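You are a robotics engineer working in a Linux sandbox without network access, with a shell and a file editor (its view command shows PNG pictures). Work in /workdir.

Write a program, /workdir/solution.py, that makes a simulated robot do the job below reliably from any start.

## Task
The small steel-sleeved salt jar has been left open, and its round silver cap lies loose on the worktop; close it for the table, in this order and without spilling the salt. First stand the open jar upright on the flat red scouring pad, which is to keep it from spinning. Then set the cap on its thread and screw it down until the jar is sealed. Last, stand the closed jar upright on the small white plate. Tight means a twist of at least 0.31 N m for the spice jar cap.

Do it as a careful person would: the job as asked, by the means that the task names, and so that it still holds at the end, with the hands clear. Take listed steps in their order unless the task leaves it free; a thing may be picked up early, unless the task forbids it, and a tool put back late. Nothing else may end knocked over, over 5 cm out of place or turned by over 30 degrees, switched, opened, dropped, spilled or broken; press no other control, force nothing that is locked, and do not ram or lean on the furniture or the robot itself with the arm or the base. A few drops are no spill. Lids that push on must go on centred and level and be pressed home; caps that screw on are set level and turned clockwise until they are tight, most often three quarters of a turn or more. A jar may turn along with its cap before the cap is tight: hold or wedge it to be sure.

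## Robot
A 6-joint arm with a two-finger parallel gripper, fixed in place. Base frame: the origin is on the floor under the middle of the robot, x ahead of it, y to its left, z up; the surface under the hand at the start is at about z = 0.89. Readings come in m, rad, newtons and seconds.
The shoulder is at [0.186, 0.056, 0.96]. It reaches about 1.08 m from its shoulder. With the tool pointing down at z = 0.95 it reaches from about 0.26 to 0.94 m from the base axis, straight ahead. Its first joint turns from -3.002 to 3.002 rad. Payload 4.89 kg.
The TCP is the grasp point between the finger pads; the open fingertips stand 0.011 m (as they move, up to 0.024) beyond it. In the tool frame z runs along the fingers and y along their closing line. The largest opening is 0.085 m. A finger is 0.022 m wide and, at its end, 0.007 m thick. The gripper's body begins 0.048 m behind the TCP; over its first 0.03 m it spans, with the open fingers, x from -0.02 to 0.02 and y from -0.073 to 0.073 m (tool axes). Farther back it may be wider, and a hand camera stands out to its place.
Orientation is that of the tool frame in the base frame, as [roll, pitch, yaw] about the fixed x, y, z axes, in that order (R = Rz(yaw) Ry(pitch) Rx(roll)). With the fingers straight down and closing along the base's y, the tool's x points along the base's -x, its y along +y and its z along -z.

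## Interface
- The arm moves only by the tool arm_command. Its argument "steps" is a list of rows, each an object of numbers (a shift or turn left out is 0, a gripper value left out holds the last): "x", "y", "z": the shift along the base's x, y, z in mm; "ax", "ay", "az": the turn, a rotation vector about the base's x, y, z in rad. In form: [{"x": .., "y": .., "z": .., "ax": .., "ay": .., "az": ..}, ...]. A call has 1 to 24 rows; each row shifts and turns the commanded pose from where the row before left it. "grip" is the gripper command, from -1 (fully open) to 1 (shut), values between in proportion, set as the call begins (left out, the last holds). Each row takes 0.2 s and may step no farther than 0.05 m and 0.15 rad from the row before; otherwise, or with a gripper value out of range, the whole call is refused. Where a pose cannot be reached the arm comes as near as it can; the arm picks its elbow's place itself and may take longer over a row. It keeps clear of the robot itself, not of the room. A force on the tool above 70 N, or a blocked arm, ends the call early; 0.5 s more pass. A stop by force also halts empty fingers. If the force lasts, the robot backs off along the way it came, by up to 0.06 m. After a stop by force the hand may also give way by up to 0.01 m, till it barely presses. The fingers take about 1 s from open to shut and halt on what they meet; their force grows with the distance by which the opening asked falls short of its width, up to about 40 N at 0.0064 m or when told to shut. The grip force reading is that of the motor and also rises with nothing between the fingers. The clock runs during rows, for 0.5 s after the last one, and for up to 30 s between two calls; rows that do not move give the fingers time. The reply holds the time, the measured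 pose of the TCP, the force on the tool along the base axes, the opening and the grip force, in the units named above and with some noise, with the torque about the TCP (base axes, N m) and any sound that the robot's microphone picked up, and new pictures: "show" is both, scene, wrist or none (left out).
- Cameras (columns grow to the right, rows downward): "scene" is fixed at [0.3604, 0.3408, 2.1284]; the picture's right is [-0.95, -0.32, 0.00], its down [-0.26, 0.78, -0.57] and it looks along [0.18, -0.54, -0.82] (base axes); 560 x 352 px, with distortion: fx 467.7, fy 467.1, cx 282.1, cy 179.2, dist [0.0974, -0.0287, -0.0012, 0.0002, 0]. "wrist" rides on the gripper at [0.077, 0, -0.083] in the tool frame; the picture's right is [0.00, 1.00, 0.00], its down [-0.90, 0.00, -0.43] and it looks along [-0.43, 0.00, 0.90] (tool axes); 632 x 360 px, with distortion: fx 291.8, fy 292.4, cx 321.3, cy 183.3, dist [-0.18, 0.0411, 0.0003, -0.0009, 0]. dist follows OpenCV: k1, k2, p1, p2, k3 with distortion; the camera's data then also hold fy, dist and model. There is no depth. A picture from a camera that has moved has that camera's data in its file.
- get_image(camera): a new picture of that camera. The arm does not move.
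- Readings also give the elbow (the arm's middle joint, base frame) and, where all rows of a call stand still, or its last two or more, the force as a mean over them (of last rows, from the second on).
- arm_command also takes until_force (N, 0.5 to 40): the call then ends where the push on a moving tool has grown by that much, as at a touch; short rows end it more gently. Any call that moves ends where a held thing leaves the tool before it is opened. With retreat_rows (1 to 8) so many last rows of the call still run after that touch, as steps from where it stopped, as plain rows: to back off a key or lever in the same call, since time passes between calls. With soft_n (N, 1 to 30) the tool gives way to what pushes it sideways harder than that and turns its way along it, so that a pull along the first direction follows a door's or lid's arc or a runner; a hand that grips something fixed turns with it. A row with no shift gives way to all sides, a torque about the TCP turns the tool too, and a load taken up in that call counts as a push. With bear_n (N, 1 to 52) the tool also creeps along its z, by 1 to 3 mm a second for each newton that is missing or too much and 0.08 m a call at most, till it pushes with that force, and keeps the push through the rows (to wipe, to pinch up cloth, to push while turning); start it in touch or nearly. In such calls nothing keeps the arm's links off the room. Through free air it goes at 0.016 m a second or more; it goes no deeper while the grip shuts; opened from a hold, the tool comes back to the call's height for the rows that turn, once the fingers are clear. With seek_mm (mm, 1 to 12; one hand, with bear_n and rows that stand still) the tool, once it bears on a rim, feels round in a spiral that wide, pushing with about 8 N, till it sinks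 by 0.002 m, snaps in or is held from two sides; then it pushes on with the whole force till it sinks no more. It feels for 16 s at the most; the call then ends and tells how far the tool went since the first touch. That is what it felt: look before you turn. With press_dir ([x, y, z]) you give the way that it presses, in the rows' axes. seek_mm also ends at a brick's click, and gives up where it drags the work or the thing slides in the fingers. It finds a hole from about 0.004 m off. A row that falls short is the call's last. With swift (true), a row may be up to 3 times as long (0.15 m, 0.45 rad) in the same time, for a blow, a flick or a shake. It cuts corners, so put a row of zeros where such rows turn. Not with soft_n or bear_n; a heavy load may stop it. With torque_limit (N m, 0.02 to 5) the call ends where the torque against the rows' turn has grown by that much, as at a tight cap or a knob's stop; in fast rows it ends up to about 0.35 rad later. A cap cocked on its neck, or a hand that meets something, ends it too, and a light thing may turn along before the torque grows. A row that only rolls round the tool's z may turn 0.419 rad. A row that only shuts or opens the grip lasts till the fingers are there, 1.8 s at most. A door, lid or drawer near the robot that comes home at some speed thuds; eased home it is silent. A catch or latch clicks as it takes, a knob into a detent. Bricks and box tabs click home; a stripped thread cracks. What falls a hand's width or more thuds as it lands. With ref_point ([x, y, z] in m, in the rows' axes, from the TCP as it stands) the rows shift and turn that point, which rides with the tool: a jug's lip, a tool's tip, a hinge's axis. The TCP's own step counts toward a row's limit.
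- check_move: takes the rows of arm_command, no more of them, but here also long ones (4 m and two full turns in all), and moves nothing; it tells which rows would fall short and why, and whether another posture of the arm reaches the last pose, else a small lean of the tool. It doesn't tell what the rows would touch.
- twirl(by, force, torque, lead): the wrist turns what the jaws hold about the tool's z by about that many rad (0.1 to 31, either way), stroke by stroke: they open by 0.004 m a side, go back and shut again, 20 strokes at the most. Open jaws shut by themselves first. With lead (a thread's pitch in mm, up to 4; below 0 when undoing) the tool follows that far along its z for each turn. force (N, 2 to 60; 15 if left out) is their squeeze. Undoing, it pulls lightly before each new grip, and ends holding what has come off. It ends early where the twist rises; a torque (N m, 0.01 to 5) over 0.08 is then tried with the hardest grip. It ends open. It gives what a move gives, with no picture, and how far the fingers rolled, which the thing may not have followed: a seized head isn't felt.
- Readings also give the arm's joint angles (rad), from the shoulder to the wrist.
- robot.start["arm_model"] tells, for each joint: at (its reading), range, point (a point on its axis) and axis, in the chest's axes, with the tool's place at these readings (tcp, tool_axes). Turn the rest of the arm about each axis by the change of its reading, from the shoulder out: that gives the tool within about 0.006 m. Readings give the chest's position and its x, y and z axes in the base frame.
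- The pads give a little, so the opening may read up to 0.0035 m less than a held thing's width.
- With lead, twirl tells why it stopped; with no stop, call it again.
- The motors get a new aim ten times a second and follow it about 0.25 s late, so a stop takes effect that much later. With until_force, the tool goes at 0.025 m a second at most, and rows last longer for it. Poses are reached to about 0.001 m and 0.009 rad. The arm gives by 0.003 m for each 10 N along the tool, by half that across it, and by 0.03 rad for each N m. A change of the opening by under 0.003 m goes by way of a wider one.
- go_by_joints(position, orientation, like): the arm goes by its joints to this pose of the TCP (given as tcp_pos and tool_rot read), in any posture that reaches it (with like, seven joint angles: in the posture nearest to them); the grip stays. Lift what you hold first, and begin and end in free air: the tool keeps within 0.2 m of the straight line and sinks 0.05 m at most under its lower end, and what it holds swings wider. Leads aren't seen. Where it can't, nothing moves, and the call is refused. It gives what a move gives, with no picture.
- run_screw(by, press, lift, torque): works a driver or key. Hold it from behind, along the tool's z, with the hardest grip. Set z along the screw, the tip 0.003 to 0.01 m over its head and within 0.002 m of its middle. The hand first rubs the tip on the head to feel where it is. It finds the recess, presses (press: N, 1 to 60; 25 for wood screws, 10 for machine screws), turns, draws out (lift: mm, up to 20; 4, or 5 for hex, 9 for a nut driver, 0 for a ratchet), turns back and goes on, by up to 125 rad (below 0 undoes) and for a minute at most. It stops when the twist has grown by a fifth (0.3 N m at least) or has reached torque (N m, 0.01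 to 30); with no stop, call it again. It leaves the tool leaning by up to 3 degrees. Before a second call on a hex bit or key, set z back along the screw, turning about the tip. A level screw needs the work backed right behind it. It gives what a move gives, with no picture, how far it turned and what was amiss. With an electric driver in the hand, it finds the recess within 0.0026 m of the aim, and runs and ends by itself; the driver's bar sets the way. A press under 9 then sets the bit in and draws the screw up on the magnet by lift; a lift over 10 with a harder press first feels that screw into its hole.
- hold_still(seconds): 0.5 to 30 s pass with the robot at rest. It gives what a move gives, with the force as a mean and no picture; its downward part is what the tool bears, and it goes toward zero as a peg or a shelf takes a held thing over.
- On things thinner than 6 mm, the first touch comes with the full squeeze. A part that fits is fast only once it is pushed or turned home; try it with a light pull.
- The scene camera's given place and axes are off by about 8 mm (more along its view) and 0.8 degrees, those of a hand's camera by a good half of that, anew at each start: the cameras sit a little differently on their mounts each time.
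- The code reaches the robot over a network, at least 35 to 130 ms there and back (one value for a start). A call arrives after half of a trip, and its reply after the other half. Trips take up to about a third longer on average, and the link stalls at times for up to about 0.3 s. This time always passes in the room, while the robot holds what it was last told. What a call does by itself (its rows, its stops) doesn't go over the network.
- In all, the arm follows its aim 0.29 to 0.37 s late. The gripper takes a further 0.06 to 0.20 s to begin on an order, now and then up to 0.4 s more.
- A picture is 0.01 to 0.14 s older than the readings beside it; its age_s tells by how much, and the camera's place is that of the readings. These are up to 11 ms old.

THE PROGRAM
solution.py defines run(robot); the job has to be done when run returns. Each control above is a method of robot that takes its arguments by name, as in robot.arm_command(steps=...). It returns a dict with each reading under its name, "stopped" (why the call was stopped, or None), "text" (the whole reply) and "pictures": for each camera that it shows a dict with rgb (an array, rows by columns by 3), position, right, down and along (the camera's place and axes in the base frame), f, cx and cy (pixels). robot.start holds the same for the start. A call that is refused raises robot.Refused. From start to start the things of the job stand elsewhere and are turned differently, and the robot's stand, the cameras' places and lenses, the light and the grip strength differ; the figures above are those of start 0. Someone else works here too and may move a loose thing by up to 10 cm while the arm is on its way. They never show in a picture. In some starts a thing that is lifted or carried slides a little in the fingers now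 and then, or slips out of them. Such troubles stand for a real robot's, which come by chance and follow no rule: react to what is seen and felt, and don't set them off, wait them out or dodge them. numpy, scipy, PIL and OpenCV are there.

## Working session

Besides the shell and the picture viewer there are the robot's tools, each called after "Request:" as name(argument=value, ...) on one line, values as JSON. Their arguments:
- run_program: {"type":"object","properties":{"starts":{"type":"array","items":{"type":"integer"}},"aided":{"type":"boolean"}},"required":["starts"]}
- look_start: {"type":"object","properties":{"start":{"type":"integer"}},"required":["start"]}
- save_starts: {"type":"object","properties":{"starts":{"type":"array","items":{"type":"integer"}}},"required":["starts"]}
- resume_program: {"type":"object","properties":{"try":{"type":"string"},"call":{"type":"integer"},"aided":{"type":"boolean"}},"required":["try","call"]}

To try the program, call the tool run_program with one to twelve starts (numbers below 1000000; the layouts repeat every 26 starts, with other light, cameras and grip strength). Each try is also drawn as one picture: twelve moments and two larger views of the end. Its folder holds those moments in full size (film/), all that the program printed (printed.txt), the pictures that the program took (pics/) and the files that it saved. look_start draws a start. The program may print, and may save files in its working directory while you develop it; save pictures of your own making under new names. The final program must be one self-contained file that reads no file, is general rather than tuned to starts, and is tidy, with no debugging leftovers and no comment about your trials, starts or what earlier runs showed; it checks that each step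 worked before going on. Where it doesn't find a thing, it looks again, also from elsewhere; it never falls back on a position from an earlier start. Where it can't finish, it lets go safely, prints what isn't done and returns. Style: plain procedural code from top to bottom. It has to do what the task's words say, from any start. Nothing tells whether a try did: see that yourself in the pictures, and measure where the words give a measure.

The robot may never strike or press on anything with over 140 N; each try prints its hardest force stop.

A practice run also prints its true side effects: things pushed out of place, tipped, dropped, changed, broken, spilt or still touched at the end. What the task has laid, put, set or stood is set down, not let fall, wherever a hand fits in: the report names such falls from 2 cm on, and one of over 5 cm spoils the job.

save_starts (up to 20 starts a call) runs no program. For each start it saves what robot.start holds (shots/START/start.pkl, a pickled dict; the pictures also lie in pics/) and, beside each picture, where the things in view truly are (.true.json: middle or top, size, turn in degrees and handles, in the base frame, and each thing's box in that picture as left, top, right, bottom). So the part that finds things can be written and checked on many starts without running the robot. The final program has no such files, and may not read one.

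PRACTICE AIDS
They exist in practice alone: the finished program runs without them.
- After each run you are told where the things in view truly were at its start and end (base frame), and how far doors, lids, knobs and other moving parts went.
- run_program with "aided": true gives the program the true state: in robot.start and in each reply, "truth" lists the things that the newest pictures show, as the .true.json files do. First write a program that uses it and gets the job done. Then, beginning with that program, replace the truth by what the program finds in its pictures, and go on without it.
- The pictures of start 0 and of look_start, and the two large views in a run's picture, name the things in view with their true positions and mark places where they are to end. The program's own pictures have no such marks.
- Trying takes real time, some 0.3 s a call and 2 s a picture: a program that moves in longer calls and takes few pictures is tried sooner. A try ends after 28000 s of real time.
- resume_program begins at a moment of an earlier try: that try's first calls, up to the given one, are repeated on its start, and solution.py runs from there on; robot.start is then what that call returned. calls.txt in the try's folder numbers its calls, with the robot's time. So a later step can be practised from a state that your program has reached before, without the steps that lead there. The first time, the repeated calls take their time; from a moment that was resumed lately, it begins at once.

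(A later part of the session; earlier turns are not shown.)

```bash
cd /workdir; ls; ls dev; wc -l dev/main.py solution.py; sed -n 1,300p dev/main.py
```

```text
dev
pics
runs
shots
solution.py
start0
aid1.py
aid2.py
bowl.py
build.sh
cal.py
cam.py
cams.py
clr.py
debug.py
ds.py
e1.py
e2.py
e3.py
e4.py
e5.py
e6.py
e7.py
ed.py
fa.npy
fa.py
gain.py
gain2.py
h.py
inject.py
kin.py
lg.sh
lib.py
list.py
ln.py
ln2.py
m0.jpg
m12.jpg
m18.jpg
m24.jpg
m6.jpg
main.py
main_v1.py
main_v2.py
main_v3.py
main_v4.py
main_v5.py
mk.py
mkexp.py
mont.py
mounts.pkl
mv.py
o2.txt
pf.py
raw.py
rm.py
sum.py
t1.py
t10.py
t11.py
t12.py
t2.py
t3.py
t4.py
t5.py
t6.py
t7.py
t8.py
t9.py
u1.pkl
u1.py
u2.py
u3.py
u4.py
vis.py
world.py
x1.py
x2.py
x3.py
x4.py
z.jpg
z2.jpg
z_cap.jpg
z_plate.jpg
zoom.py
  863 dev/main.py
  918 solution.py
 1781 total
"""Closes the salt jar: stands it on the red pad, screws its cap on and stands it on the white plate."""

import cv2
import numpy as np
from scipy.optimize import least_squares
from scipy.spatial.transform import Rotation

UP = np.array([0.0, 0.0, 1.0])
LEVEL = np.array([1.0, 1.0, 0.0])
PIVOT = np.array([0.06, 0.0, 0.0])  # the axis of the arm's first joint
DOWN = np.pi / 2                    # dip of the fingers when they work from above
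SLANT = np.radians(42)              # dip of the fingers when they hold the jar

WORKTOP = 0.89
PAD_TOP = WORKTOP + 0.009
PAD_HALF = np.array([0.075, 0.05])
PLATE_FLOOR = WORKTOP + 0.006
PLATE_RIM = WORKTOP + 0.02
JAR_HEIGHT = 0.096
JAR_WAIST = 0.064
CAP_HEIGHT = 0.015
BOWL_HEIGHT = 0.062
FREE_DEPTH = 0.37                   # utensils hang over the worktop farther in than this
TIGHT = 0.38                        # N m, with a margin over the 0.31 that seals the jar
PRESS = 46                          # N, so that the pad holds the jar against that twist

state = {}


class Stuck(Exception):
    """The job can't go on."""


# Geometry

def flat(angle):
    return np.array([np.cos(angle), np.sin(angle), 0.0])


def frame(angle):
    return np.column_stack([flat(angle), flat(angle + np.pi / 2), UP])


def wrap(angle):
    return (angle + np.pi) % (2 * np.pi) - np.pi


def bearing(place, origin=PIVOT):
    return np.arctan2(place[1] - origin[1], place[0] - origin[0])


def apart(place, other=PIVOT):
    return np.hypot(place[0] - other[0], place[1] - other[1])


def at_height(place, z):
    return np.array([place[0], place[1], z])


def cells(count, step):
    """A level square of points round the origin."""
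    return np.moveaxis(np.mgrid[-count:count + 1, -count:count + 1, 0:1][..., 0], 0, -1) * step


def depth(place):
    """How far a place lies behind the worktop's front edge."""
    return (place * LEVEL) @ flat(state["inward"]) - state["front"]


def support(place):
    """The height of what lies under a place."""
    pad, plate = state["pad"], state["plate"]
    if np.all(np.abs((place - pad) @ frame(pad[2]))[:2] < PAD_HALF):
        return PAD_TOP
    if plate is not None and apart(place, plate) < 0.09:
        return PLATE_FLOOR if apart(place, plate) < 0.06 else PLATE_RIM
    return WORKTOP


def even_under(place):
    """Whether the jar or the cap would stand level at a place."""
    return len({support(place + 0.032 * flat(angle)) for angle in np.arange(0, 2 * np.pi, 0.4)}) == 1


def room_to_stand(place):
    """Whether the jar may be stood at a place on its way."""
    return even_under(place) and depth(place) < 0.52 and (state["cap"] is None or apart(place, state["cap"]) > 0.12)


# The arm

def tcp():
    return np.array(state["reply"]["tcp_pos"])


def tool_axes():
    return Rotation.from_euler("xyz", state["reply"]["tool_rot"]).as_matrix()


def axes_for(heading, dip):
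    along = flat(heading) * np.cos(dip) - UP * np.sin(dip)
    across = flat(heading + np.pi / 2)
    return np.column_stack([np.cross(across, along), across, along])


def attitude():
    """Heading and dip of the fingers. The heading isn't wrapped: it tells how far the wrist is wound."""
    axes, joints = tool_axes(), state["reply"]["joint angles"]
    wound = joints[0] - joints[-1]
    heading = wound + wrap(np.arctan2(-axes[0, 1], axes[1, 1]) - wound)
    return heading, np.arctan2(-axes[2, 2], axes[:, 2] @ flat(heading))


def slant_heading(place):
    """The heading for a slanted hand at a place: outward, or sideways where the wrist lacks room."""
    reach = apart(place)
    return bearing(place) - np.arccos(np.clip((reach ** 2 + 0.18 ** 2 - 0.42 ** 2) / (0.36 * reach), -1, 1))


def command(robot, rows, **options):
    """Runs rows and returns why they were stopped, or an empty string."""
    state["reply"] = robot.arm_command(steps=rows, **options)
    return state["reply"]["stopped"] or ""


def move(robot, position, heading=None, dip=None, step=0.04, within=0.003, **options):
    """Goes to a pose in a straight line. Returns False if a held thing was lost or a touch was felt."""
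    goal = np.array([now if asked is None else asked for now, asked in zip(attitude(), (heading, dip))])
    if dip is None:
        goal[1] = state["dip"]
    state["dip"] = goal[1]
    for attempt in range(3):
        shift, start, axes = position - tcp(), np.array(attitude()), tool_axes()
        turn = np.linalg.norm(goal - start)
        if attempt and np.linalg.norm(shift) < within and turn < 0.02:
            break
        count = int(max(np.linalg.norm(shift) / step, turn / (3 * step))) + 1
        rows = []
        for between in np.linspace(start, goal, count + 1)[1:]:
            roll = Rotation.from_matrix(axes_for(*between) @ axes.T).as_rotvec()
            rows.append(dict(zip(("x", "y", "z", "ax", "ay", "az"), np.r_[1000 * shift / count, roll].tolist())))
            axes = axes_for(*between)
        rows.append({})
        for first in range(0, len(rows), 24):
            stop = command(robot, rows[first:first + 24], **options)
            if "left the tool" in stop or "as was asked" in stop:
                return False
            if stop:
                raise Stuck("the arm was stopped: " + stop)
            if np.linalg.norm(state["reply"]["ft_force"]) > 12:
                return False
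    return True


def grip(robot, opening):
    command(robot, [{}], grip=float(np.clip(1 - 2 * opening / 0.085, -1, 1)))


def holding():
    return 0.042 < state["reply"]["opening"] < 0.055 and state["reply"]["grasp_force"] > 10


def held_at(offset):
    """The place that lies at (ahead, left, up) from the TCP."""
    return tcp() + offset @ frame(attitude()[0]).T


def offset_of(place):
    """The reverse of held_at, for a thing that the fingers have centred."""
    return (place - tcp()) @ frame(attitude()[0]) * [1, 0, 1]


def touch_down(robot, travel, force=3):
    """Lowers the hand gently. Returns True if it met something."""
    return "force" in command(robot, [{"z": -1.5}] * min(24, int(travel / 0.0015) + 1), until_force=force)


def lay_down(robot):
    """Lowers the hand till what it holds rests on something."""
    for _ in range(5):
        if touch_down(robot, 0.034) or not holding():
            break


def back_off(robot):
    """Opens the slanted hand and draws it back and up."""
    behind = -flat(attitude()[0])
    grip(robot, 0.066)
    move(robot, tcp() + 0.045 * behind + 0.025 * UP, step=0.03, within=0.01)
    move(robot, at_height(tcp() + 0.03 * behind, 1.06), within=0.01)


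def rise(robot):
    """Takes the empty hand out from under what hangs, to a height where it passes over the things."""
    out = max(0.0, depth(tcp()) - FREE_DEPTH - 0.03) * flat(state["inward"])
    if tcp()[2] < 1.05 or out.any():
        move(robot, at_height(tcp() - out, max(tcp()[2], 1.06)))


# Pictures

def project(view, points):
    local = (np.float32(points) - np.float32(view["origin"])) @ np.float32(view["axes"])
    x, y = np.moveaxis(local[..., :2] / np.maximum(local[..., 2:], 1e-3), -1, 0)
    k1, k2, p1, p2, k3 = map(float, view["dist"])
    r = np.minimum(x * x + y * y, 2.5)
    gain = 1 + r * (k1 + r * (k2 + r * k3))
    u = view["cx"] + view["f"] * (x * gain + 2 * p1 * x * y + p2 * (r + 2 * x * x))
    v = view["cy"] + view["fy"] * (y * gain + 2 * p2 * x * y + p1 * (r + 2 * y * y))
    return np.float32(np.stack([u, v], -1))


def rays(view, pixels):
    """Lines of sight through pixels, in the camera's axes."""
    lens = np.array([[view["f"], 0, view["cx"]], [0, view["fy"], view["cy"]], [0, 0, 1]])
    pixels = np.float64(pixels).reshape(-1, 1, 2)
    xy = cv2.undistortPointsIter(pixels, lens, np.float64(view["dist"]), None, None, (3, 30, 1e-6))[:, 0]
    return np.c_[xy, np.ones(len(xy))]


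def on_level(view, sight, z):
    """Where lines of sight meet a level plane. Those that miss it end far away."""
    way = sight @ view["axes"].T
    return view["origin"] + way * (z - view["origin"][2]) / np.minimum(way[:, 2:], -1e-3)


def sample(image, pixels):
    parts = np.array_split(pixels, len(pixels) // 30000 + 1)
    return np.concatenate([cv2.remap(np.float32(image), part, None, cv2.INTER_LINEAR) for part in parts])


def blur(image, sigma):
    return cv2.GaussianBlur(image, (0, 0), sigma)


def remounted(view, mount):
    turn = Rotation.from_rotvec(mount[3:]).as_matrix()
    return dict(view, origin=view["origin"] + view["axes"] @ mount[:3], axes=view["axes"] @ turn)


def mask_fingers(view):
    half = state["reply"]["opening"] / 2
    tip = np.sqrt(0.0575 ** 2 - (half - 0.0057) ** 2) - 0.031
    profile = ((half - 0.002, tip), (half + 0.01, tip), (half - 0.002, tip - 0.052),
               (half + 0.028, tip - 0.047), (0.068, -0.06))
    for side in (-1, 1):
        corners = np.array([(x, side * y, z) for x in (-0.013, 0.013) for y, z in profile])
        pixels = np.int32(project(view, tcp() + corners @ tool_axes().T))
        cv2.fillConvexPoly(view["clear"], cv2.convexHull(pixels), 0)


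def look(robot, camera="wrist"):
    """Takes a picture and prepares the maps that the finders use."""
    picture = robot.get_image(camera=camera)["pictures"][camera]
    rgb = np.float32(picture["rgb"])
    grey = rgb.mean(2)
    view = dict(picture, grey=grey, origin=np.array(picture["position"]),
                axes=np.column_stack([picture["right"], picture["down"], picture["along"]]),
                clear=np.pad(np.ones(np.subtract(grey.shape, 4), np.uint8), 2))
    if camera == "wrist":
        view = remounted(view, state["mount"])
        mask_fingers(view)
    clear = view["clear"]

    # Edges as strength and doubled angle, so that light-to-dark and dark-to-light count alike.
    smooth = blur(np.log(rgb + 25), 0.9)
    gx, gy = (cv2.Sobel(smooth, cv2.CV_32F, *order) / 8 for order in ((1, 0), (0, 1)))
    size = np.sqrt((gx * gx + gy * gy).mean(2)) + 1e-6
    weight = clear / (size * (size + 0.008))
    view["edges"] = np.dstack([(gx * gx - gy * gy).mean(2) * weight, (2 * gx * gy).mean(2) * weight, clear])

    red, green, blue = np.moveaxis(blur(rgb, 0.8), -1, 0)
    view["red"] = clear * (np.minimum(red - 2 * green + blue, red - blue) > 0.16 * (red + green + blue + 30))

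    # The worktop sets the picture's white: "pale" is what resembles it.
    low, view["white"] = np.percentile(grey[clear > 0], [70, 88])
    view["overexposed"] = view["white"] > 250
    tint = blur(rgb, 1.5)
    tint /= tint.sum(2, keepdims=True) + 1
    usual = np.median(tint[(grey >= low) & (grey <= view["white"])], 0)
    view["pale"] = clear * (grey > 0.6 * view["white"]) * (np.abs(tint - usual).sum(2) < 0.08)
    return view


# Round things. An outline is a list of (radius, height, angle from the camera's side, runs upright).

def arc(radius, height, half_angle, count):
    return [(radius, height, angle, 0) for angle in np.linspace(-half_angle, half_angle, 2 * count + 1)[1::2]]


def sides(*profile):
    return [(radius, height, angle, 1) for radius, height in profile for angle in (-1.43, 1.43)]


def outline_points(view, bases, outline):
    radius, height, angle, upright = np.float32(outline).T
    toward = np.float32(view["origin"] - bases)
    angle = np.arctan2(toward[:, 1:2], toward[:, :1]) + angle
    cos, sin = np.cos(angle), np.sin(angle)
    points = np.float32(bases)[:, None] + np.stack([radius * cos, radius * sin, height + 0 * cos], -1)
```

```bash
cd /workdir; sed -n 300,600p dev/main.py
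```

```text
    points = np.float32(bases)[:, None] + np.stack([radius * cos, radius * sin, height + 0 * cos], -1)
    return points, np.stack([-sin * (1 - upright), cos * (1 - upright), upright + 0 * cos], -1)


def values(view, image, base, outline):
    return sample(image, project(view, outline_points(view, base[None], outline)[0]))[0]


def outline_fit(view, bases, outline):
    """For each base, the share of the outline's visible part that runs along edges of the picture."""
    points, tangents = outline_points(view, bases, outline)
    pixels = project(view, points)
    du, dv = np.moveaxis(project(view, points + 0.002 * tangents) - pixels, -1, 0)
    cos2, sin2, seen = np.moveaxis(sample(view["edges"], pixels), -1, 0)
    strength = np.hypot(cos2, sin2) + 1e-6
    along = (cos2 * (dv * dv - du * du) - 2 * sin2 * du * dv) / ((du * du + dv * dv + 1e-9) * strength)
    return (strength * np.maximum(along, 0) ** 6).sum(1) / np.maximum(seen.sum(1), 0.7 * len(outline))


def ramp(value, zero, one):
    return np.clip((value - zero) / (one - zero), 0, 1)


def like_salt_jar(view, base):
    """Grey grains under a plain sleeve; peppercorns are far darker."""
    foot = [point for height in (0.009, 0.013, 0.017, 0.021) for point in arc(0.022, height, 0.9, 8)]
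    sleeve = [point for height in (0.034, 0.046, 0.058, 0.07) for point in arc(0.024, height, 0.9, 6)]
    grain = np.abs(blur(view["grey"], 0.6) - blur(view["grey"], 2))
    foot_tone, sleeve_tone, foot_grain, sleeve_grain = (
        np.percentile(values(view, image, base, part), 75) + 0.1
        for image in (view["grey"], grain) for part in (foot, sleeve))
    ratio = foot_tone / sleeve_tone
    return (ramp(ratio, 0.32, 0.42) * ramp(ratio, 1.0, 0.8) * ramp(foot_grain / foot_tone, 0.04, 0.08)
            * ramp(sleeve_grain / sleeve_tone, 0.055, 0.025))


def like_cap(view, base):
    """Polished steel, with glints and dark reflections, lying in the open."""
    top = [point for radius in (0.004, 0.008, 0.012, 0.016, 0.02) for point in arc(radius, 0.014, np.pi, 16)]
    tones = values(view, view["grey"], base, top)
    around = values(view, view["pale"] | view["red"] | 1 - view["clear"], base, arc(0.045, 0, np.pi, 24))
    return (ramp(tones.max() / view["white"], 0.8, 1.0) * ramp(tones.std() / (tones.mean() + 1), 0.06, 0.12)
            * ramp(around.mean(), 0.3, 0.6))


def like_plate(view, base):
    """A pale dish, but not a bowl, whose narrower rim looks as wide because it is higher."""
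    dish = arc(0.05, 0.008, np.pi, 16) + arc(0.075, 0.014, np.pi, 24)
    pale, seen = (values(view, view[name], base, dish).sum() for name in ("pale", "clear"))
    sight = (at_height(base, PLATE_RIM) - view["origin"]) @ view["axes"]
    bowl = at_height(on_level(view, sight[None], WORKTOP + BOWL_HEIGHT)[0], WORKTOP)
    bowl_lead = sharpen(view, BOWL, bowl, 0.02)[1] - outline_fit(view, base[None], PLATE["outline"])[0]
    return ramp(pale / (seen + 1), 0.3, 0.65) * ramp(bowl_lead, 0.12, 0.04)


LOW_SLEEVE = arc(0.0253, 0.026, 1.1, 14) + sides((0.0251, 0.03), (0.0242, 0.04), (0.0233, 0.05), (0.0227, 0.06))
HIGH_SLEEVE = arc(0.0234, 0.094, 1.1, 6) + sides((0.0224, 0.07), (0.0227, 0.08), (0.0233, 0.09))
JAR = dict(outline=LOW_SLEEVE + HIGH_SLEEVE, least=0.44, looks=like_salt_jar)
MOUTH = dict(outline=arc(0.0234, 0.094, np.pi, 48), least=0.5, looks=None)
CAP = dict(outline=arc(0.0251, 0.0112, np.pi, 32) + arc(0.025, 0.002, 1.2, 8), least=0.45, looks=like_cap)
PLATE = dict(outline=arc(0.089, 0.02, np.pi, 48), least=0.42, looks=like_plate)
BOWL = dict(outline=arc(0.064, BOWL_HEIGHT, np.pi, 48))


def sharpen(view, thing, base, span):
    """Shifts a base to where the thing's outline fits best."""
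    for count, step in ((18, span / 18), (8, span / 90)):
        bases = base + cells(count, step).reshape(-1, 3)
        fits = outline_fit(view, bases, thing["outline"])
        base = bases[fits.argmax()]
    return base, fits.max()


def find(view, thing, level, near=None):
    """The middle of a thing's foot, if the picture shows it standing at that level; else None."""
    height = np.median([point[1] for point in thing["outline"]])
    rows, columns = view["grey"].shape
    bases = on_level(view, rays(view, np.mgrid[0:columns:2, 0:rows:2].reshape(2, -1).T), level + height)
    away = np.linalg.norm((bases - (PIVOT if near is None else near)) * LEVEL, axis=1)
    bases = bases[(away < (1.05 if near is None else 0.14)) & (bases[:, 2] < level + height + 1e-4)] - height * UP
    if not len(bases):
        return None
    fits = outline_fit(view, bases, thing["outline"])
    best, found = thing["least"], None
    for _ in range(40):
        if fits.max() < 0.7 * best:
            break
        peak = bases[fits.argmax()]
        fits[np.linalg.norm(bases - peak, axis=1) < 0.025] = 0
        base, fit = sharpen(view, thing, peak, 0.02 * np.linalg.norm(peak - view["origin"]))
        score = fit * thing["looks"](view, base) if thing["looks"] else fit
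        if score > best:
            best, found = score, base
    return found


def follow_jar(view, near):
    """The foot of the jar last seen near a place, or None. If it leans on an edge, the spot under its waist."""
    found = find(view, JAR, support(near), near)
    if found is not None:
        return found
    best, waist = JAR["least"], at_height(near, support(near) + JAR_WAIST + 0.003)
    turns = cells(6, 0.06).reshape(-1, 3)
    for lean in Rotation.from_rotvec(turns[np.linalg.norm(turns, axis=1) < 0.38]).as_matrix():
        righted = dict(view, origin=waist + (view["origin"] - waist) @ lean, axes=lean.T @ view["axes"])
        foot, fit = sharpen(righted, JAR, waist - JAR_WAIST * UP, 0.025)
        score = fit * max(0.8, like_salt_jar(righted, foot))
        if score > best:
            best, found = score, at_height(waist + lean @ (foot + JAR_WAIST * UP - waist), support(near))
    return found


def find_held(view, outline, offset, slide):
    """Where a held thing's foot is, as (ahead, left, up) from the TCP; it may have slid down from that offset."""
    offsets = offset - np.arange(-0.003, slide, 0.0005)[:, None] * UP
    fits = outline_fit(view, held_at(offsets), outline)
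    return offsets[fits.argmax()] if fits.max() > 0.33 else offset


# The pad and the worktop

def find_pad(view, near=None):
    """The pad's (x, y, yaw), or None. A pose given as near is kept if the picture agrees with it."""
    if near is None:
        count, _, stats, middles = cv2.connectedComponentsWithStats(view["red"])
        if count < 2:
            return None
        near = on_level(view, rays(view, middles[1 + stats[1:, 4].argmax()]), PAD_TOP)[0] * LEVEL
    plan, votes = cells(100, 0.002), 1.2 * view["red"] - 0.2 * view["clear"]
    votes = np.minimum(*(sample(votes, project(view, plan + at_height(near, z)))
                         for z in (WORKTOP + 0.002, PAD_TOP - 0.002)))
    yaws = near[2] + np.arange(0, np.pi, np.pi / 36)
    shapes = [np.all(np.abs(cells(46, 0.002) @ frame(yaw))[..., :2] < PAD_HALF, -1) for yaw in yaws]
    fits = np.array([cv2.filter2D(votes, -1, np.float32(shape / shape.sum())) for shape in shapes])
    turn, row, column = np.unravel_index(fits.argmax(), fits.shape)
    if fits.max() < 0.25:
        return None
    return near if fits[0, 100, 100] > fits.max() - 0.04 else at_height(near + plan[row, column], yaws[turn])


def pad_border(view):
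    """Lines of sight to the border of the largest red patch, where nothing cuts it off."""
    patches = cv2.findContours(view["red"], cv2.RETR_EXTERNAL, cv2.CHAIN_APPROX_NONE)[0]
    border = max(patches, key=len)[:, 0]
    return rays(view, border[cv2.erode(view["clear"], np.ones((5, 5)))[border[:, 1], border[:, 0]] > 0][::2])


def border_misfit(view, border, pad):
    """By how many pixels lines of sight pass outside the pad, a box with rounded corners."""
    gaps = []
    for z in (WORKTOP + 0.002, PAD_TOP - 0.002):
        out = np.abs((on_level(view, border, z) - pad) @ frame(pad[2]))[:, :2] - PAD_HALF + 0.007
        gaps.append(np.linalg.norm(np.maximum(out, 0), axis=1) + np.minimum(out.max(1), 0) - 0.007)
    return np.min(gaps, 0) * view["f"] / np.linalg.norm(view["origin"] - at_height(pad, WORKTOP))


def find_front_edge(view):
    """The direction into the worktop and the distance of its front edge from the origin, or None."""
    best = (0, None)
    distances, along = np.arange(0.1, 0.6, 0.005), np.arange(-0.7, 0.7, 0.01)
    for inward in np.arange(-1.7, 1.7, 0.02):
        line = distances[:, None, None] * flat(inward) + along[:, None] * flat(inward + np.pi / 2) + WORKTOP * UP
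        inside, outside = (project(view, line + side * 0.006 * flat(inward)) for side in (1, -1))
        lengths = 0.01 * np.sum(sample(view["pale"], inside) * sample(view["clear"] - view["pale"], outside), 1)
        if lengths.max() > best[0]:
            best = (lengths.max(), (inward, distances[lengths.argmax()]))
    return best[1] if best[0] > 0.35 else None


def clear_heading(view, jar):
    """The heading at which the fingers pass the dark things that stand beside the jar."""
    plan = cells(30, 0.004)
    pixels = project(view, jar + plan + 0.012 * UP)
    dark = (sample(blur(view["grey"], 2), pixels) < 0.26 * view["white"]) & (sample(view["clear"], pixels) > 0.9)
    others = np.r_[plan[dark & (np.linalg.norm(plan, axis=-1) > 0.04)], [UP]]
    hand = np.array([(ahead, side * width, 0) for side in (-1, 1)
                     for ahead, width in ((0.012, 0.038), (-0.012, 0.044), (-0.027, 0.062), (-0.05, 0.066))])
    headings = slant_heading(jar) + np.radians([-5, 0, -10, 5, -15, 10, -20, 15, -25, 20])
    room = [np.linalg.norm(others[:, None] - hand @ frame(heading).T, axis=-1).min() for heading in headings]
    return headings[np.argmax(np.minimum(room, 0.014))]


# Looking about

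def look_towards(robot, place):
    """Looks at a place from above, or from afar where the hand has no room over it."""
    rise(robot)
    heading = bearing(place)
    reach = np.clip(apart(place) - 0.02, 0.36, 0.52)
    dip = np.clip(np.radians(110) - np.arctan2(apart(place) - reach + 0.09, 0.29), np.radians(58), DOWN)
    move(robot, at_height(PIVOT + reach * flat(heading), 1.12), heading, dip, within=0.01)
    return look(robot)


def outlooks(robot, *reaches):
    """Wrist pictures of one part of the worktop after another."""
    for reach in reaches:
        for turn in (0.0, -0.5, 0.5, -0.25, -0.9, 0.25, 0.9):
            yield look_towards(robot, PIVOT + reach * flat(state["inward"] + turn))


def locate(robot, name, finder, *guesses):
    """Finds a thing from nearby: where it is expected, where the scene camera sees it, or by a search."""
    def clues():
        yield from guesses
        for reach in (0.55, 0.8, 0.38):
            yield finder(look(robot, "scene"), None)
            for view in outlooks(robot, reach):
                yield finder(view, None)

    for clue in clues():
        found = None if clue is None else finder(look_towards(robot, clue), clue)
        if found is not None:
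            return found
    raise Stuck(f"the {name} wasn't found")


def find_worktop(robot):
    """Finds the front edge, which tells which way the wall lies and where the hand has headroom."""
    for turn in (0.0, -0.6, 0.6, -1.2, 1.2):
        move(robot, at_height(PIVOT + 0.37 * flat(turn), 1.19), turn, DOWN, within=0.01)
        edge = find_front_edge(look(robot))
        if edge is not None:
            state["inward"], state["front"] = edge
            return
    raise Stuck("the worktop's edge wasn't found")


def calibrate(robot):
    """Looks at the pad from several sides, and fits its pose together with the wrist camera's mount."""
    for _ in range(3):
        pad = locate(robot, "red pad", find_pad)
        over = pad * LEVEL - max(0.0, depth(pad) - FREE_DEPTH + 0.04) * flat(state["inward"])
        views = [look(robot)]
        for turn, back, z in ((1.3, 0.02, 1.08), (0.0, -0.01, 1.0), (-1.5, 0.02, 1.08)):
            heading = bearing(over) + turn
            move(robot, at_height(over - back * flat(heading), z), heading, DOWN, within=0.01)
            views.append(look(robot))
        if any(find_pad(view, pad) is None for view in views):
            continue
        borders = [pad_border(view) for view in views]

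        def misfits(x):
            return [border_misfit(remounted(view, x[3:9]), border, x[:3]) - x[9]
                    for view, border in zip(views, borders)]

        fit = least_squares(lambda x: np.concatenate(misfits(x) + [x[3:9] / 0.01]), np.r_[pad, np.zeros(7)],
                            loss="soft_l1", f_scale=0.5, x_scale=[1] * 9 + [100])
        if max(np.median(np.abs(part)) for part in misfits(fit.x)) < 1.5 and np.abs(fit.x[3:9]).max() < 0.04:
            state["pad"], state["mount"] = fit.x[:3], fit.x[3:9]
            return
    raise Stuck("the red pad couldn't be measured")


# Moving the jar

def sight_jar(robot):
    """Finds the upright jar from in front. Returns the heading to take it at."""
    def clues():
        yield state["jar"]
        for view in outlooks(robot, 0.9, 0.65, 0.45):
            yield find(view, JAR, WORKTOP)

    for clue in clues():
        if clue is not None:
            rise(robot)
            heading = slant_heading(clue)
            back = np.clip(apart(clue) - 0.5, 0.12, 0.22)
            move(robot, at_height(clue - back * flat(heading), 1.06), heading, np.radians(50), within=0.01)
            view = look(robot)
            jar = follow_jar(view, clue) if clue is state["jar"] else find(view, JAR, support(clue), clue)
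            if jar is not None:
                state["jar"] = jar
                return clear_heading(view, jar)
    raise Stuck("the salt jar wasn't found standing upright")


def take_jar(robot, heading):
    """Grips the jar's waist from the side. Returns its foot's offset from the TCP, or None."""
    grip(robot, 0.061 if depth(state["jar"]) > 0.5 else 0.075)
    for back, height, step in ((0.1, 0.122, 0.04), (0.05, 0.074, 0.03), (0.008, JAR_WAIST, 0.012)):
        jar = at_height(state["jar"], support(state["jar"]))
        move(robot, jar - back * flat(heading) + height * UP, heading, SLANT, step, 0.002)
        found = follow_jar(look(robot), jar)
        if found is None:
            return None
        state["jar"] = found
        if apart(found, jar) > 0.005 + back / 5:
            return None
    grip(robot, 0)
    return offset_of(found) if holding() else None


def without_jar(view, foot):
    """The view with the held jar blanked out."""
    rims = [foot + 0.028 * flat(angle) + height * UP for angle in np.arange(0, 6.3, 0.3) for height in (0, 0.09)]
    keep = cv2.fillConvexPoly(view["clear"].copy(), cv2.convexHull(np.int32(project(view, rims))), 0)
    return dict(view, clear=keep, edges=view["edges"] * keep[..., None], pale=view["pale"] * keep,
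                red=view["red"] * keep)
```

```bash
cd /workdir; sed -n 600,900p dev/main.py
```

```text
def next_stop(foot, place):
    """A short step of the jar's foot towards a place, first away from the things along the wall."""
    way = (place - foot) * LEVEL if depth(foot) < 0.51 else (0.49 - depth(foot)) * flat(state["inward"])
    return foot + way / np.ceil(np.linalg.norm(way) / 0.07)


def carry(robot, offset, aim, height):
    """Carries the held jar, low and slowly, to where aim points, and sets it down. Returns where it is.

    aim takes a picture and returns the place for the jar's foot, and whether the picture showed it.
    A jar that has slipped is caught and stood on the next even spot. It is taken back if the place isn't seen.
    """
    gripped, home, unseen, going_back = offset, held_at(offset), 0, False
    move(robot, at_height(tcp(), height - offset[2]), step=0.006)
    if depth(home) > 0.5:
        move(robot, tcp() - 0.04 * flat(attitude()[0]), step=0.008, until_force=1.5)
    for _ in range(40):
        if not holding():
            grip(robot, 0)
        if not holding():
            return held_at(offset)
        view = look(robot)
        offset = find_held(view, LOW_SLEEVE, offset, 0.04)
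        foot = held_at(offset)
        place, seen = (home, True) if going_back else aim(without_jar(view, foot))
        unseen = 0 if seen else unseen + 1
        if apart(foot, place) < 0.005:
            if unseen < 2:
                break
            going_back = True
        elif offset[2] < gripped[2] - 0.016 and room_to_stand(foot):
            break
        elif foot[2] < height - 0.005:
            move(robot, at_height(tcp(), height - offset[2]), step=0.006)
        else:
            goal = at_height(next_stop(foot, place), height)
            heading = slant_heading(goal)
            if not move(robot, goal - frame(heading) @ offset, heading, step=0.008, until_force=1.5):
                height += 0.005
    move(robot, at_height(tcp(), min(tcp()[2], support(held_at(offset)) + 0.008 - offset[2])), step=0.006)
    lay_down(robot)
    return held_at(offset)


def stand_jar(robot, survey, aim, height, arrived):
    """Moves the jar till pictures show it upright where it belongs."""
    for _ in range(9):
        survey(robot)
        heading = sight_jar(robot)
        if arrived(state["jar"]):
            return
        offset = take_jar(robot, heading)
        if offset is not None:
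            state["jar"] = carry(robot, offset, aim, height)
        back_off(robot)
    raise Stuck("the jar couldn't be put in its place")


def survey_pad(robot):
    state["pad"] = locate(robot, "red pad", find_pad, state["pad"])


def aim_at_pad(view):
    """The pad's middle, or a spot nearer the front edge if the hand has no headroom there."""
    found = find_pad(view, state["pad"])
    if found is not None:
        state["pad"] = found
    pad = state["pad"]
    inward = flat(state["inward"]) @ frame(pad[2])
    farthest = np.r_[PAD_HALF - 0.032, 0] * np.clip(2 * inward, -1, 1)
    share = np.clip((depth(pad) - FREE_DEPTH) / (farthest @ inward), 0, 1)
    return at_height(pad - share * frame(pad[2]) @ farthest, PAD_TOP), found is not None


def on_pad(jar):
    pad = state["pad"]
    return np.all(np.abs((jar - pad) @ frame(pad[2]))[:2] < PAD_HALF - 0.024)


def find_plate(view, near):
    """An overexposed picture shows only the near rim, which is enough where the plate is expected."""
    return find(view, dict(PLATE, least=0.2) if view["overexposed"] and near is not None else PLATE, WORKTOP, near)


def survey_plate(robot):
    state["plate"] = locate(robot, "white plate", find_plate, state["plate"])


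def aim_at_plate(view):
    """The plate's middle. Its rim shows only from close by, and so faintly that a move needs better proof."""
    plate, found = state["plate"], None
    if apart(tcp(), plate) < 0.17:
        found = find(view, dict(PLATE, least=0.22), WORKTOP, plate)
    if found is not None and apart(found, plate) > 0.012:
        found = find(view, dict(PLATE, least=0.36), WORKTOP, plate)
    if found is not None:
        state["plate"] = found
    return at_height(state["plate"], PLATE_FLOOR), found is not None or view["overexposed"]


def on_plate(jar):
    return apart(jar, state["plate"]) < 0.025


# The cap

def cap_level(place):
    """The height of what a cap would lie on at a place: the jar's mouth, the pad or the worktop."""
    jar = state["jar"]
    return jar[2] + JAR_HEIGHT + 0.001 if jar is not None and apart(place, jar) < 0.025 else support(place)


def find_cap(view, near):
    return find(view, CAP, WORKTOP if near is None else cap_level(near), near)


def capping_heading():
    """The heading to start turning at: along the wall, with the camera passing on the open side."""
    return min(state["inward"] + np.pi / 2, bearing(state["jar"]) + 2.3)


def take_cap(robot):
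    """Grips the cap from above. Returns its foot's offset from the TCP, or None."""
    jar = state["jar"]
    cap = state["cap"] = locate(robot, "cap", find_cap, state["cap"], jar)
    heading = bearing(jar, cap) if 0.025 < apart(cap, jar) < 0.19 else capping_heading()
    heading = bearing(cap) + np.clip(wrap(heading - bearing(cap) + 0.3) - 0.3, -2.9, 2.4)
    grip(robot, 0.066)
    for height in (0.16, 0.065):
        cap = at_height(cap, cap_level(cap))
        move(robot, cap + height * UP, heading, DOWN)
        found = find_cap(look(robot), cap)
        if found is None or apart(found, cap) > 0.015:
            return None
        cap = found
    move(robot, cap + 0.0235 * UP, heading, step=0.015, within=0.001, until_force=5)
    grip(robot, 0)
    return offset_of(cap) if holding() else None


def bring_cap(robot, offset):
    """Carries the held cap over the jar's mouth. Returns its offset then, or None.

    The cap is put back if the jar doesn't stand where it stood.
    """
    jar, home, home_heading, heading = state["jar"], tcp(), attitude()[0], capping_heading()
    over = jar[2] + JAR_HEIGHT + 0.016 - offset[2]
    beside = jar + min(0.17, apart(home, jar)) * flat(bearing(home, jar))
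    for stop in (home + 0.02 * UP, at_height(beside, home[2] + 0.02), at_height(beside, over)):
        if not move(robot, stop, step=0.025, within=0.006):
            return None
    for away, higher in ((0.052, 0), (0.06, 0.03)):
        if not move(robot, at_height(jar + away * flat(heading), over + higher), heading):
            return None
        view = look(robot)
        mouth = find(view, MOUTH, PAD_TOP, jar)
        if mouth is not None and apart(mouth, jar) < 0.012:
            state["jar"], offset = mouth, find_held(view, CAP["outline"], offset, 0.012)
            above = mouth + (JAR_HEIGHT + 0.011) * UP - frame(heading) @ offset
            arrived = (move(robot, at_height(above, tcp()[2]), heading, step=0.02)
                       and move(robot, above, heading, step=0.01, within=0.0012))
            return offset if arrived and holding() else None
    if move(robot, at_height(home, tcp()[2]), home_heading) and move(robot, home + 0.012 * UP, step=0.02):
        touch_down(robot, 0.02)
    return None


def start_thread(robot):
    """Fetches the cap, sets it on the jar and gives it half a turn. Returns True if it got that far."""
    offset = take_cap(robot)
    if offset is not None:
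        offset = bring_cap(robot, offset)
    seated = offset is not None and touch_down(robot, 0.02) and holding()
    if seated:
        middle = (frame(attitude()[0]) @ offset * LEVEL).tolist()
        command(robot, [{}] + [{"az": -0.135}] * 23, bear_n=8, torque_limit=0.3, ref_point=middle)
    elif holding():
        lay_down(robot)
    state["cap"] = tcp()
    grip(robot, 0.066)
    return seated


def press_and_turn(robot, turn, rows, torque):
    """Bears on the cap with the fingertips and turns it. Returns True if the twist rose to that torque."""
    start = tcp()[2]
    command(robot, [{}] * 5, bear_n=PRESS)
    if tcp()[2] < start - 0.005:
        return False
    stop = command(robot, [{"az": -turn}] * rows, bear_n=PRESS, torque_limit=torque)
    return "torque" in stop and tcp()[2] > start - 0.005


def tighten(robot):
    """Screws the cap down with the fingertips on its top, which presses the jar into the pad.

    Returns True once it is tight. A cap that resists from the first moment has missed its thread.
    """
    heading, turned = capping_heading() - 0.3, 0.0
    for _ in range(5):
        jar = state["jar"]
        move(robot, at_height(tcp(), jar[2] + 0.155), dip=DOWN, step=0.02)
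        move(robot, jar + 0.155 * UP, heading)
        cap = find(look(robot), dict(CAP, looks=None), cap_level(jar), jar)
        if cap is None or apart(cap, jar) > 0.02:
            return False
        grip(robot, 0.03)
        move(robot, cap + (CAP_HEIGHT + 0.03) * UP, heading, step=0.01, within=0.001)
        resists = touch_down(robot, 0.018, 4) and press_and_turn(robot, 0.1, 24, TIGHT)
        turned += heading - attitude()[0]
        tight = resists and turned > 0.5 and press_and_turn(robot, 0.03, 8, TIGHT - 0.02)
        if tcp()[2] < cap[2] + CAP_HEIGHT + 0.012:
            grip(robot, 0.066)
        if command(robot, [{"z": 12}] * 3):
            command(robot, [{"z": 12}] * 3)
        grip(robot, 0.066)
        if resists and turned <= 0.5:
            return False
        state["jar"] = at_height(tcp(), jar[2])
        if tight:
            return True
    raise Stuck("the cap didn't get tight")


# The job

def let_go(robot):
    """Stands what the hand holds on whatever is under it, and takes the hand away."""
    if holding():
        lay_down(robot)
    if state["dip"] < np.radians(45):
        back_off(robot)
    else:
        grip(robot, 0.066)
    rise(robot)


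def run(robot):
    state.update(reply=robot.start, dip=DOWN, mount=np.zeros(6), inward=0.0, front=np.inf,
                 pad=None, plate=None, cap=None, jar=None)
    steps = ["stand the jar on the pad", "screw the cap tight", "stand the jar on the plate"]
    done = 0
    try:
        find_worktop(robot)
        calibrate(robot)
        state["cap"] = locate(robot, "cap", find_cap)
        for _ in range(7):
            done = 0
            stand_jar(robot, survey_pad, aim_at_pad, WORKTOP + CAP_HEIGHT + 0.009, on_pad)
            done = 1
            if start_thread(robot) and tighten(robot):
                break
        else:
            raise Stuck("the cap couldn't be set on its thread")
        done, state["cap"] = 2, None
        stand_jar(robot, survey_plate, aim_at_plate, PLATE_RIM + 0.01, on_plate)
        print("The jar is closed and stands on the plate.")
    except (Stuck, robot.Refused) as trouble:
        print(f"Stopped, as {trouble}. Not done: {', '.join(steps[done:])}.")
    try:
        let_go(robot)
    except (Stuck, robot.Refused) as trouble:
        print(f"The hand couldn't be taken clear, as {trouble}.")
```

```bash
cd /workdir; cp dev/main.py solution.py; awk 'length>120' solution.py | wc -l; python3 -m pyflakes solution.py 2>&1 | head; python3 - <<'E'
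import ast,re
s=open('solution.py').read()
t=ast.parse(s)
names=[n.name for n in t.body if isinstance(n,(ast.FunctionDef,ast.ClassDef))]+[x.id for n in t.body if isinstance(n,ast.Assign) for x in n.targets if isinstance(x,ast.Name)]
for n in names:
    if len(re.findall(r'\b'+n+r'\b',s))<2: print('unused',n)
print([l for l in s.splitlines() if re.search(r'truth|open\(|imwrite|pickle|debug|trial|print\(',l)])
E
cat dev/sum.py; ls runs | tail -5
```

```text
0
python3.13: No module named pyflakes
unused run
['        print("The jar is closed and stands on the plate.")', '        print(f"Stopped, as {trouble}. Not done: {\', \'.join(steps[done:])}.")', '        print(f"The hand couldn\'t be taken clear, as {trouble}.")']
import sys,re,glob,numpy as np
def w(a): return (a+180)%360-180
for d in sorted(glob.glob(f'/workdir/runs/{sys.argv[1]}_start*'),key=lambda s:int(s.split('start')[-1])):
    L=open(d+'/log.txt').read().split('\n'); T={}; ev=[]; ang=None; prev=None; pics=0; fits={}; last=0; tl={}
    for l in L:
        p=l.split()
        if not p: continue
        if p[0]=='T':
            v=[float(x) for x in p[2:7]]
            if p[1] in T and p[1] in('pad','plate','pcorn') and np.hypot(v[0]-T[p[1]][0],v[1]-T[p[1]][1])>0.006: ev.append(f'{p[1]} moved {1000*np.hypot(v[0]-T[p[1]][0],v[1]-T[p[1]][1]):.0f}mm@pic{pics+1}')
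            if abs(v[4]-tl.get(p[1],0))>3: tl[p[1]]=v[4]; ev.append(f'{p[1]}-tilt{v[4]:.0f}@{pics+1}')
            T[p[1]]=v
        elif p[0]=='pic':
            pics=int(p[1]); tag=p[2]
            if 'cap' in T and 'jar' in T:
                rel=T['cap'][3]-T['jar'][3]
                if tag=='bring_cap': prev=rel; ang=0
                elif prev is not None:
                    dd=(prev-rel+20)%360-20; ang+=dd; prev=rel
        elif p[0] in('find','find_held'):
            k=(p[0][4:]+p[1]); f=float(p[-1]); none=p[2]=='None'
            fits.setdefault(k,[]).append(('x' if none else '')+f'{100*f:.0f}')
            if p[0]=='find_held' and p[1]=='JAR' and abs(float(p[4])+0.065-last)>0.004: last=float(p[4])+0.065; ev.append(f'slid{-1000*last:.0f}@{pics}')
        elif p[0][0].isdigit():
            t=p[0]
            if p[1]=='take_jar.g' or p[1]=='take_cap.g':
                if float(l.split(' g ')[1].split()[0])>10: ev.append('G'+p[1][5]); last=0
            s=l.split('q7')[1].split(None,1)
            if len(s)>1:
                s=s[1]
                if 'changed by as much' in s and 'heard' not in s:
                    if p[1]=='carry.m': ev.append(f'touch@{pics}')
                    continue
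                if 'torque grew' in s: ev.append('TQ'+re.search(r'row (\d+)',s).group(1)+(' heard' if 'heard' in s else '')); continue
                ev.append(f'[{t} {p[1]} {s[:60]}]')
    print(d.split('/')[-1],f't={t} pics={pics} ang={ang}',' '.join(ev))
    if len(sys.argv)>2: print('    ',' | '.join(k+' '+','.join(v) for k,v in fits.items()))
    pr=open(d+'/printed.txt').read().strip()
    if pr!='The jar is closed and stands on the plate.': print('    >>',pr[-600:])
047_start410
047_start411
047_start412
047_start413
047_start414
```

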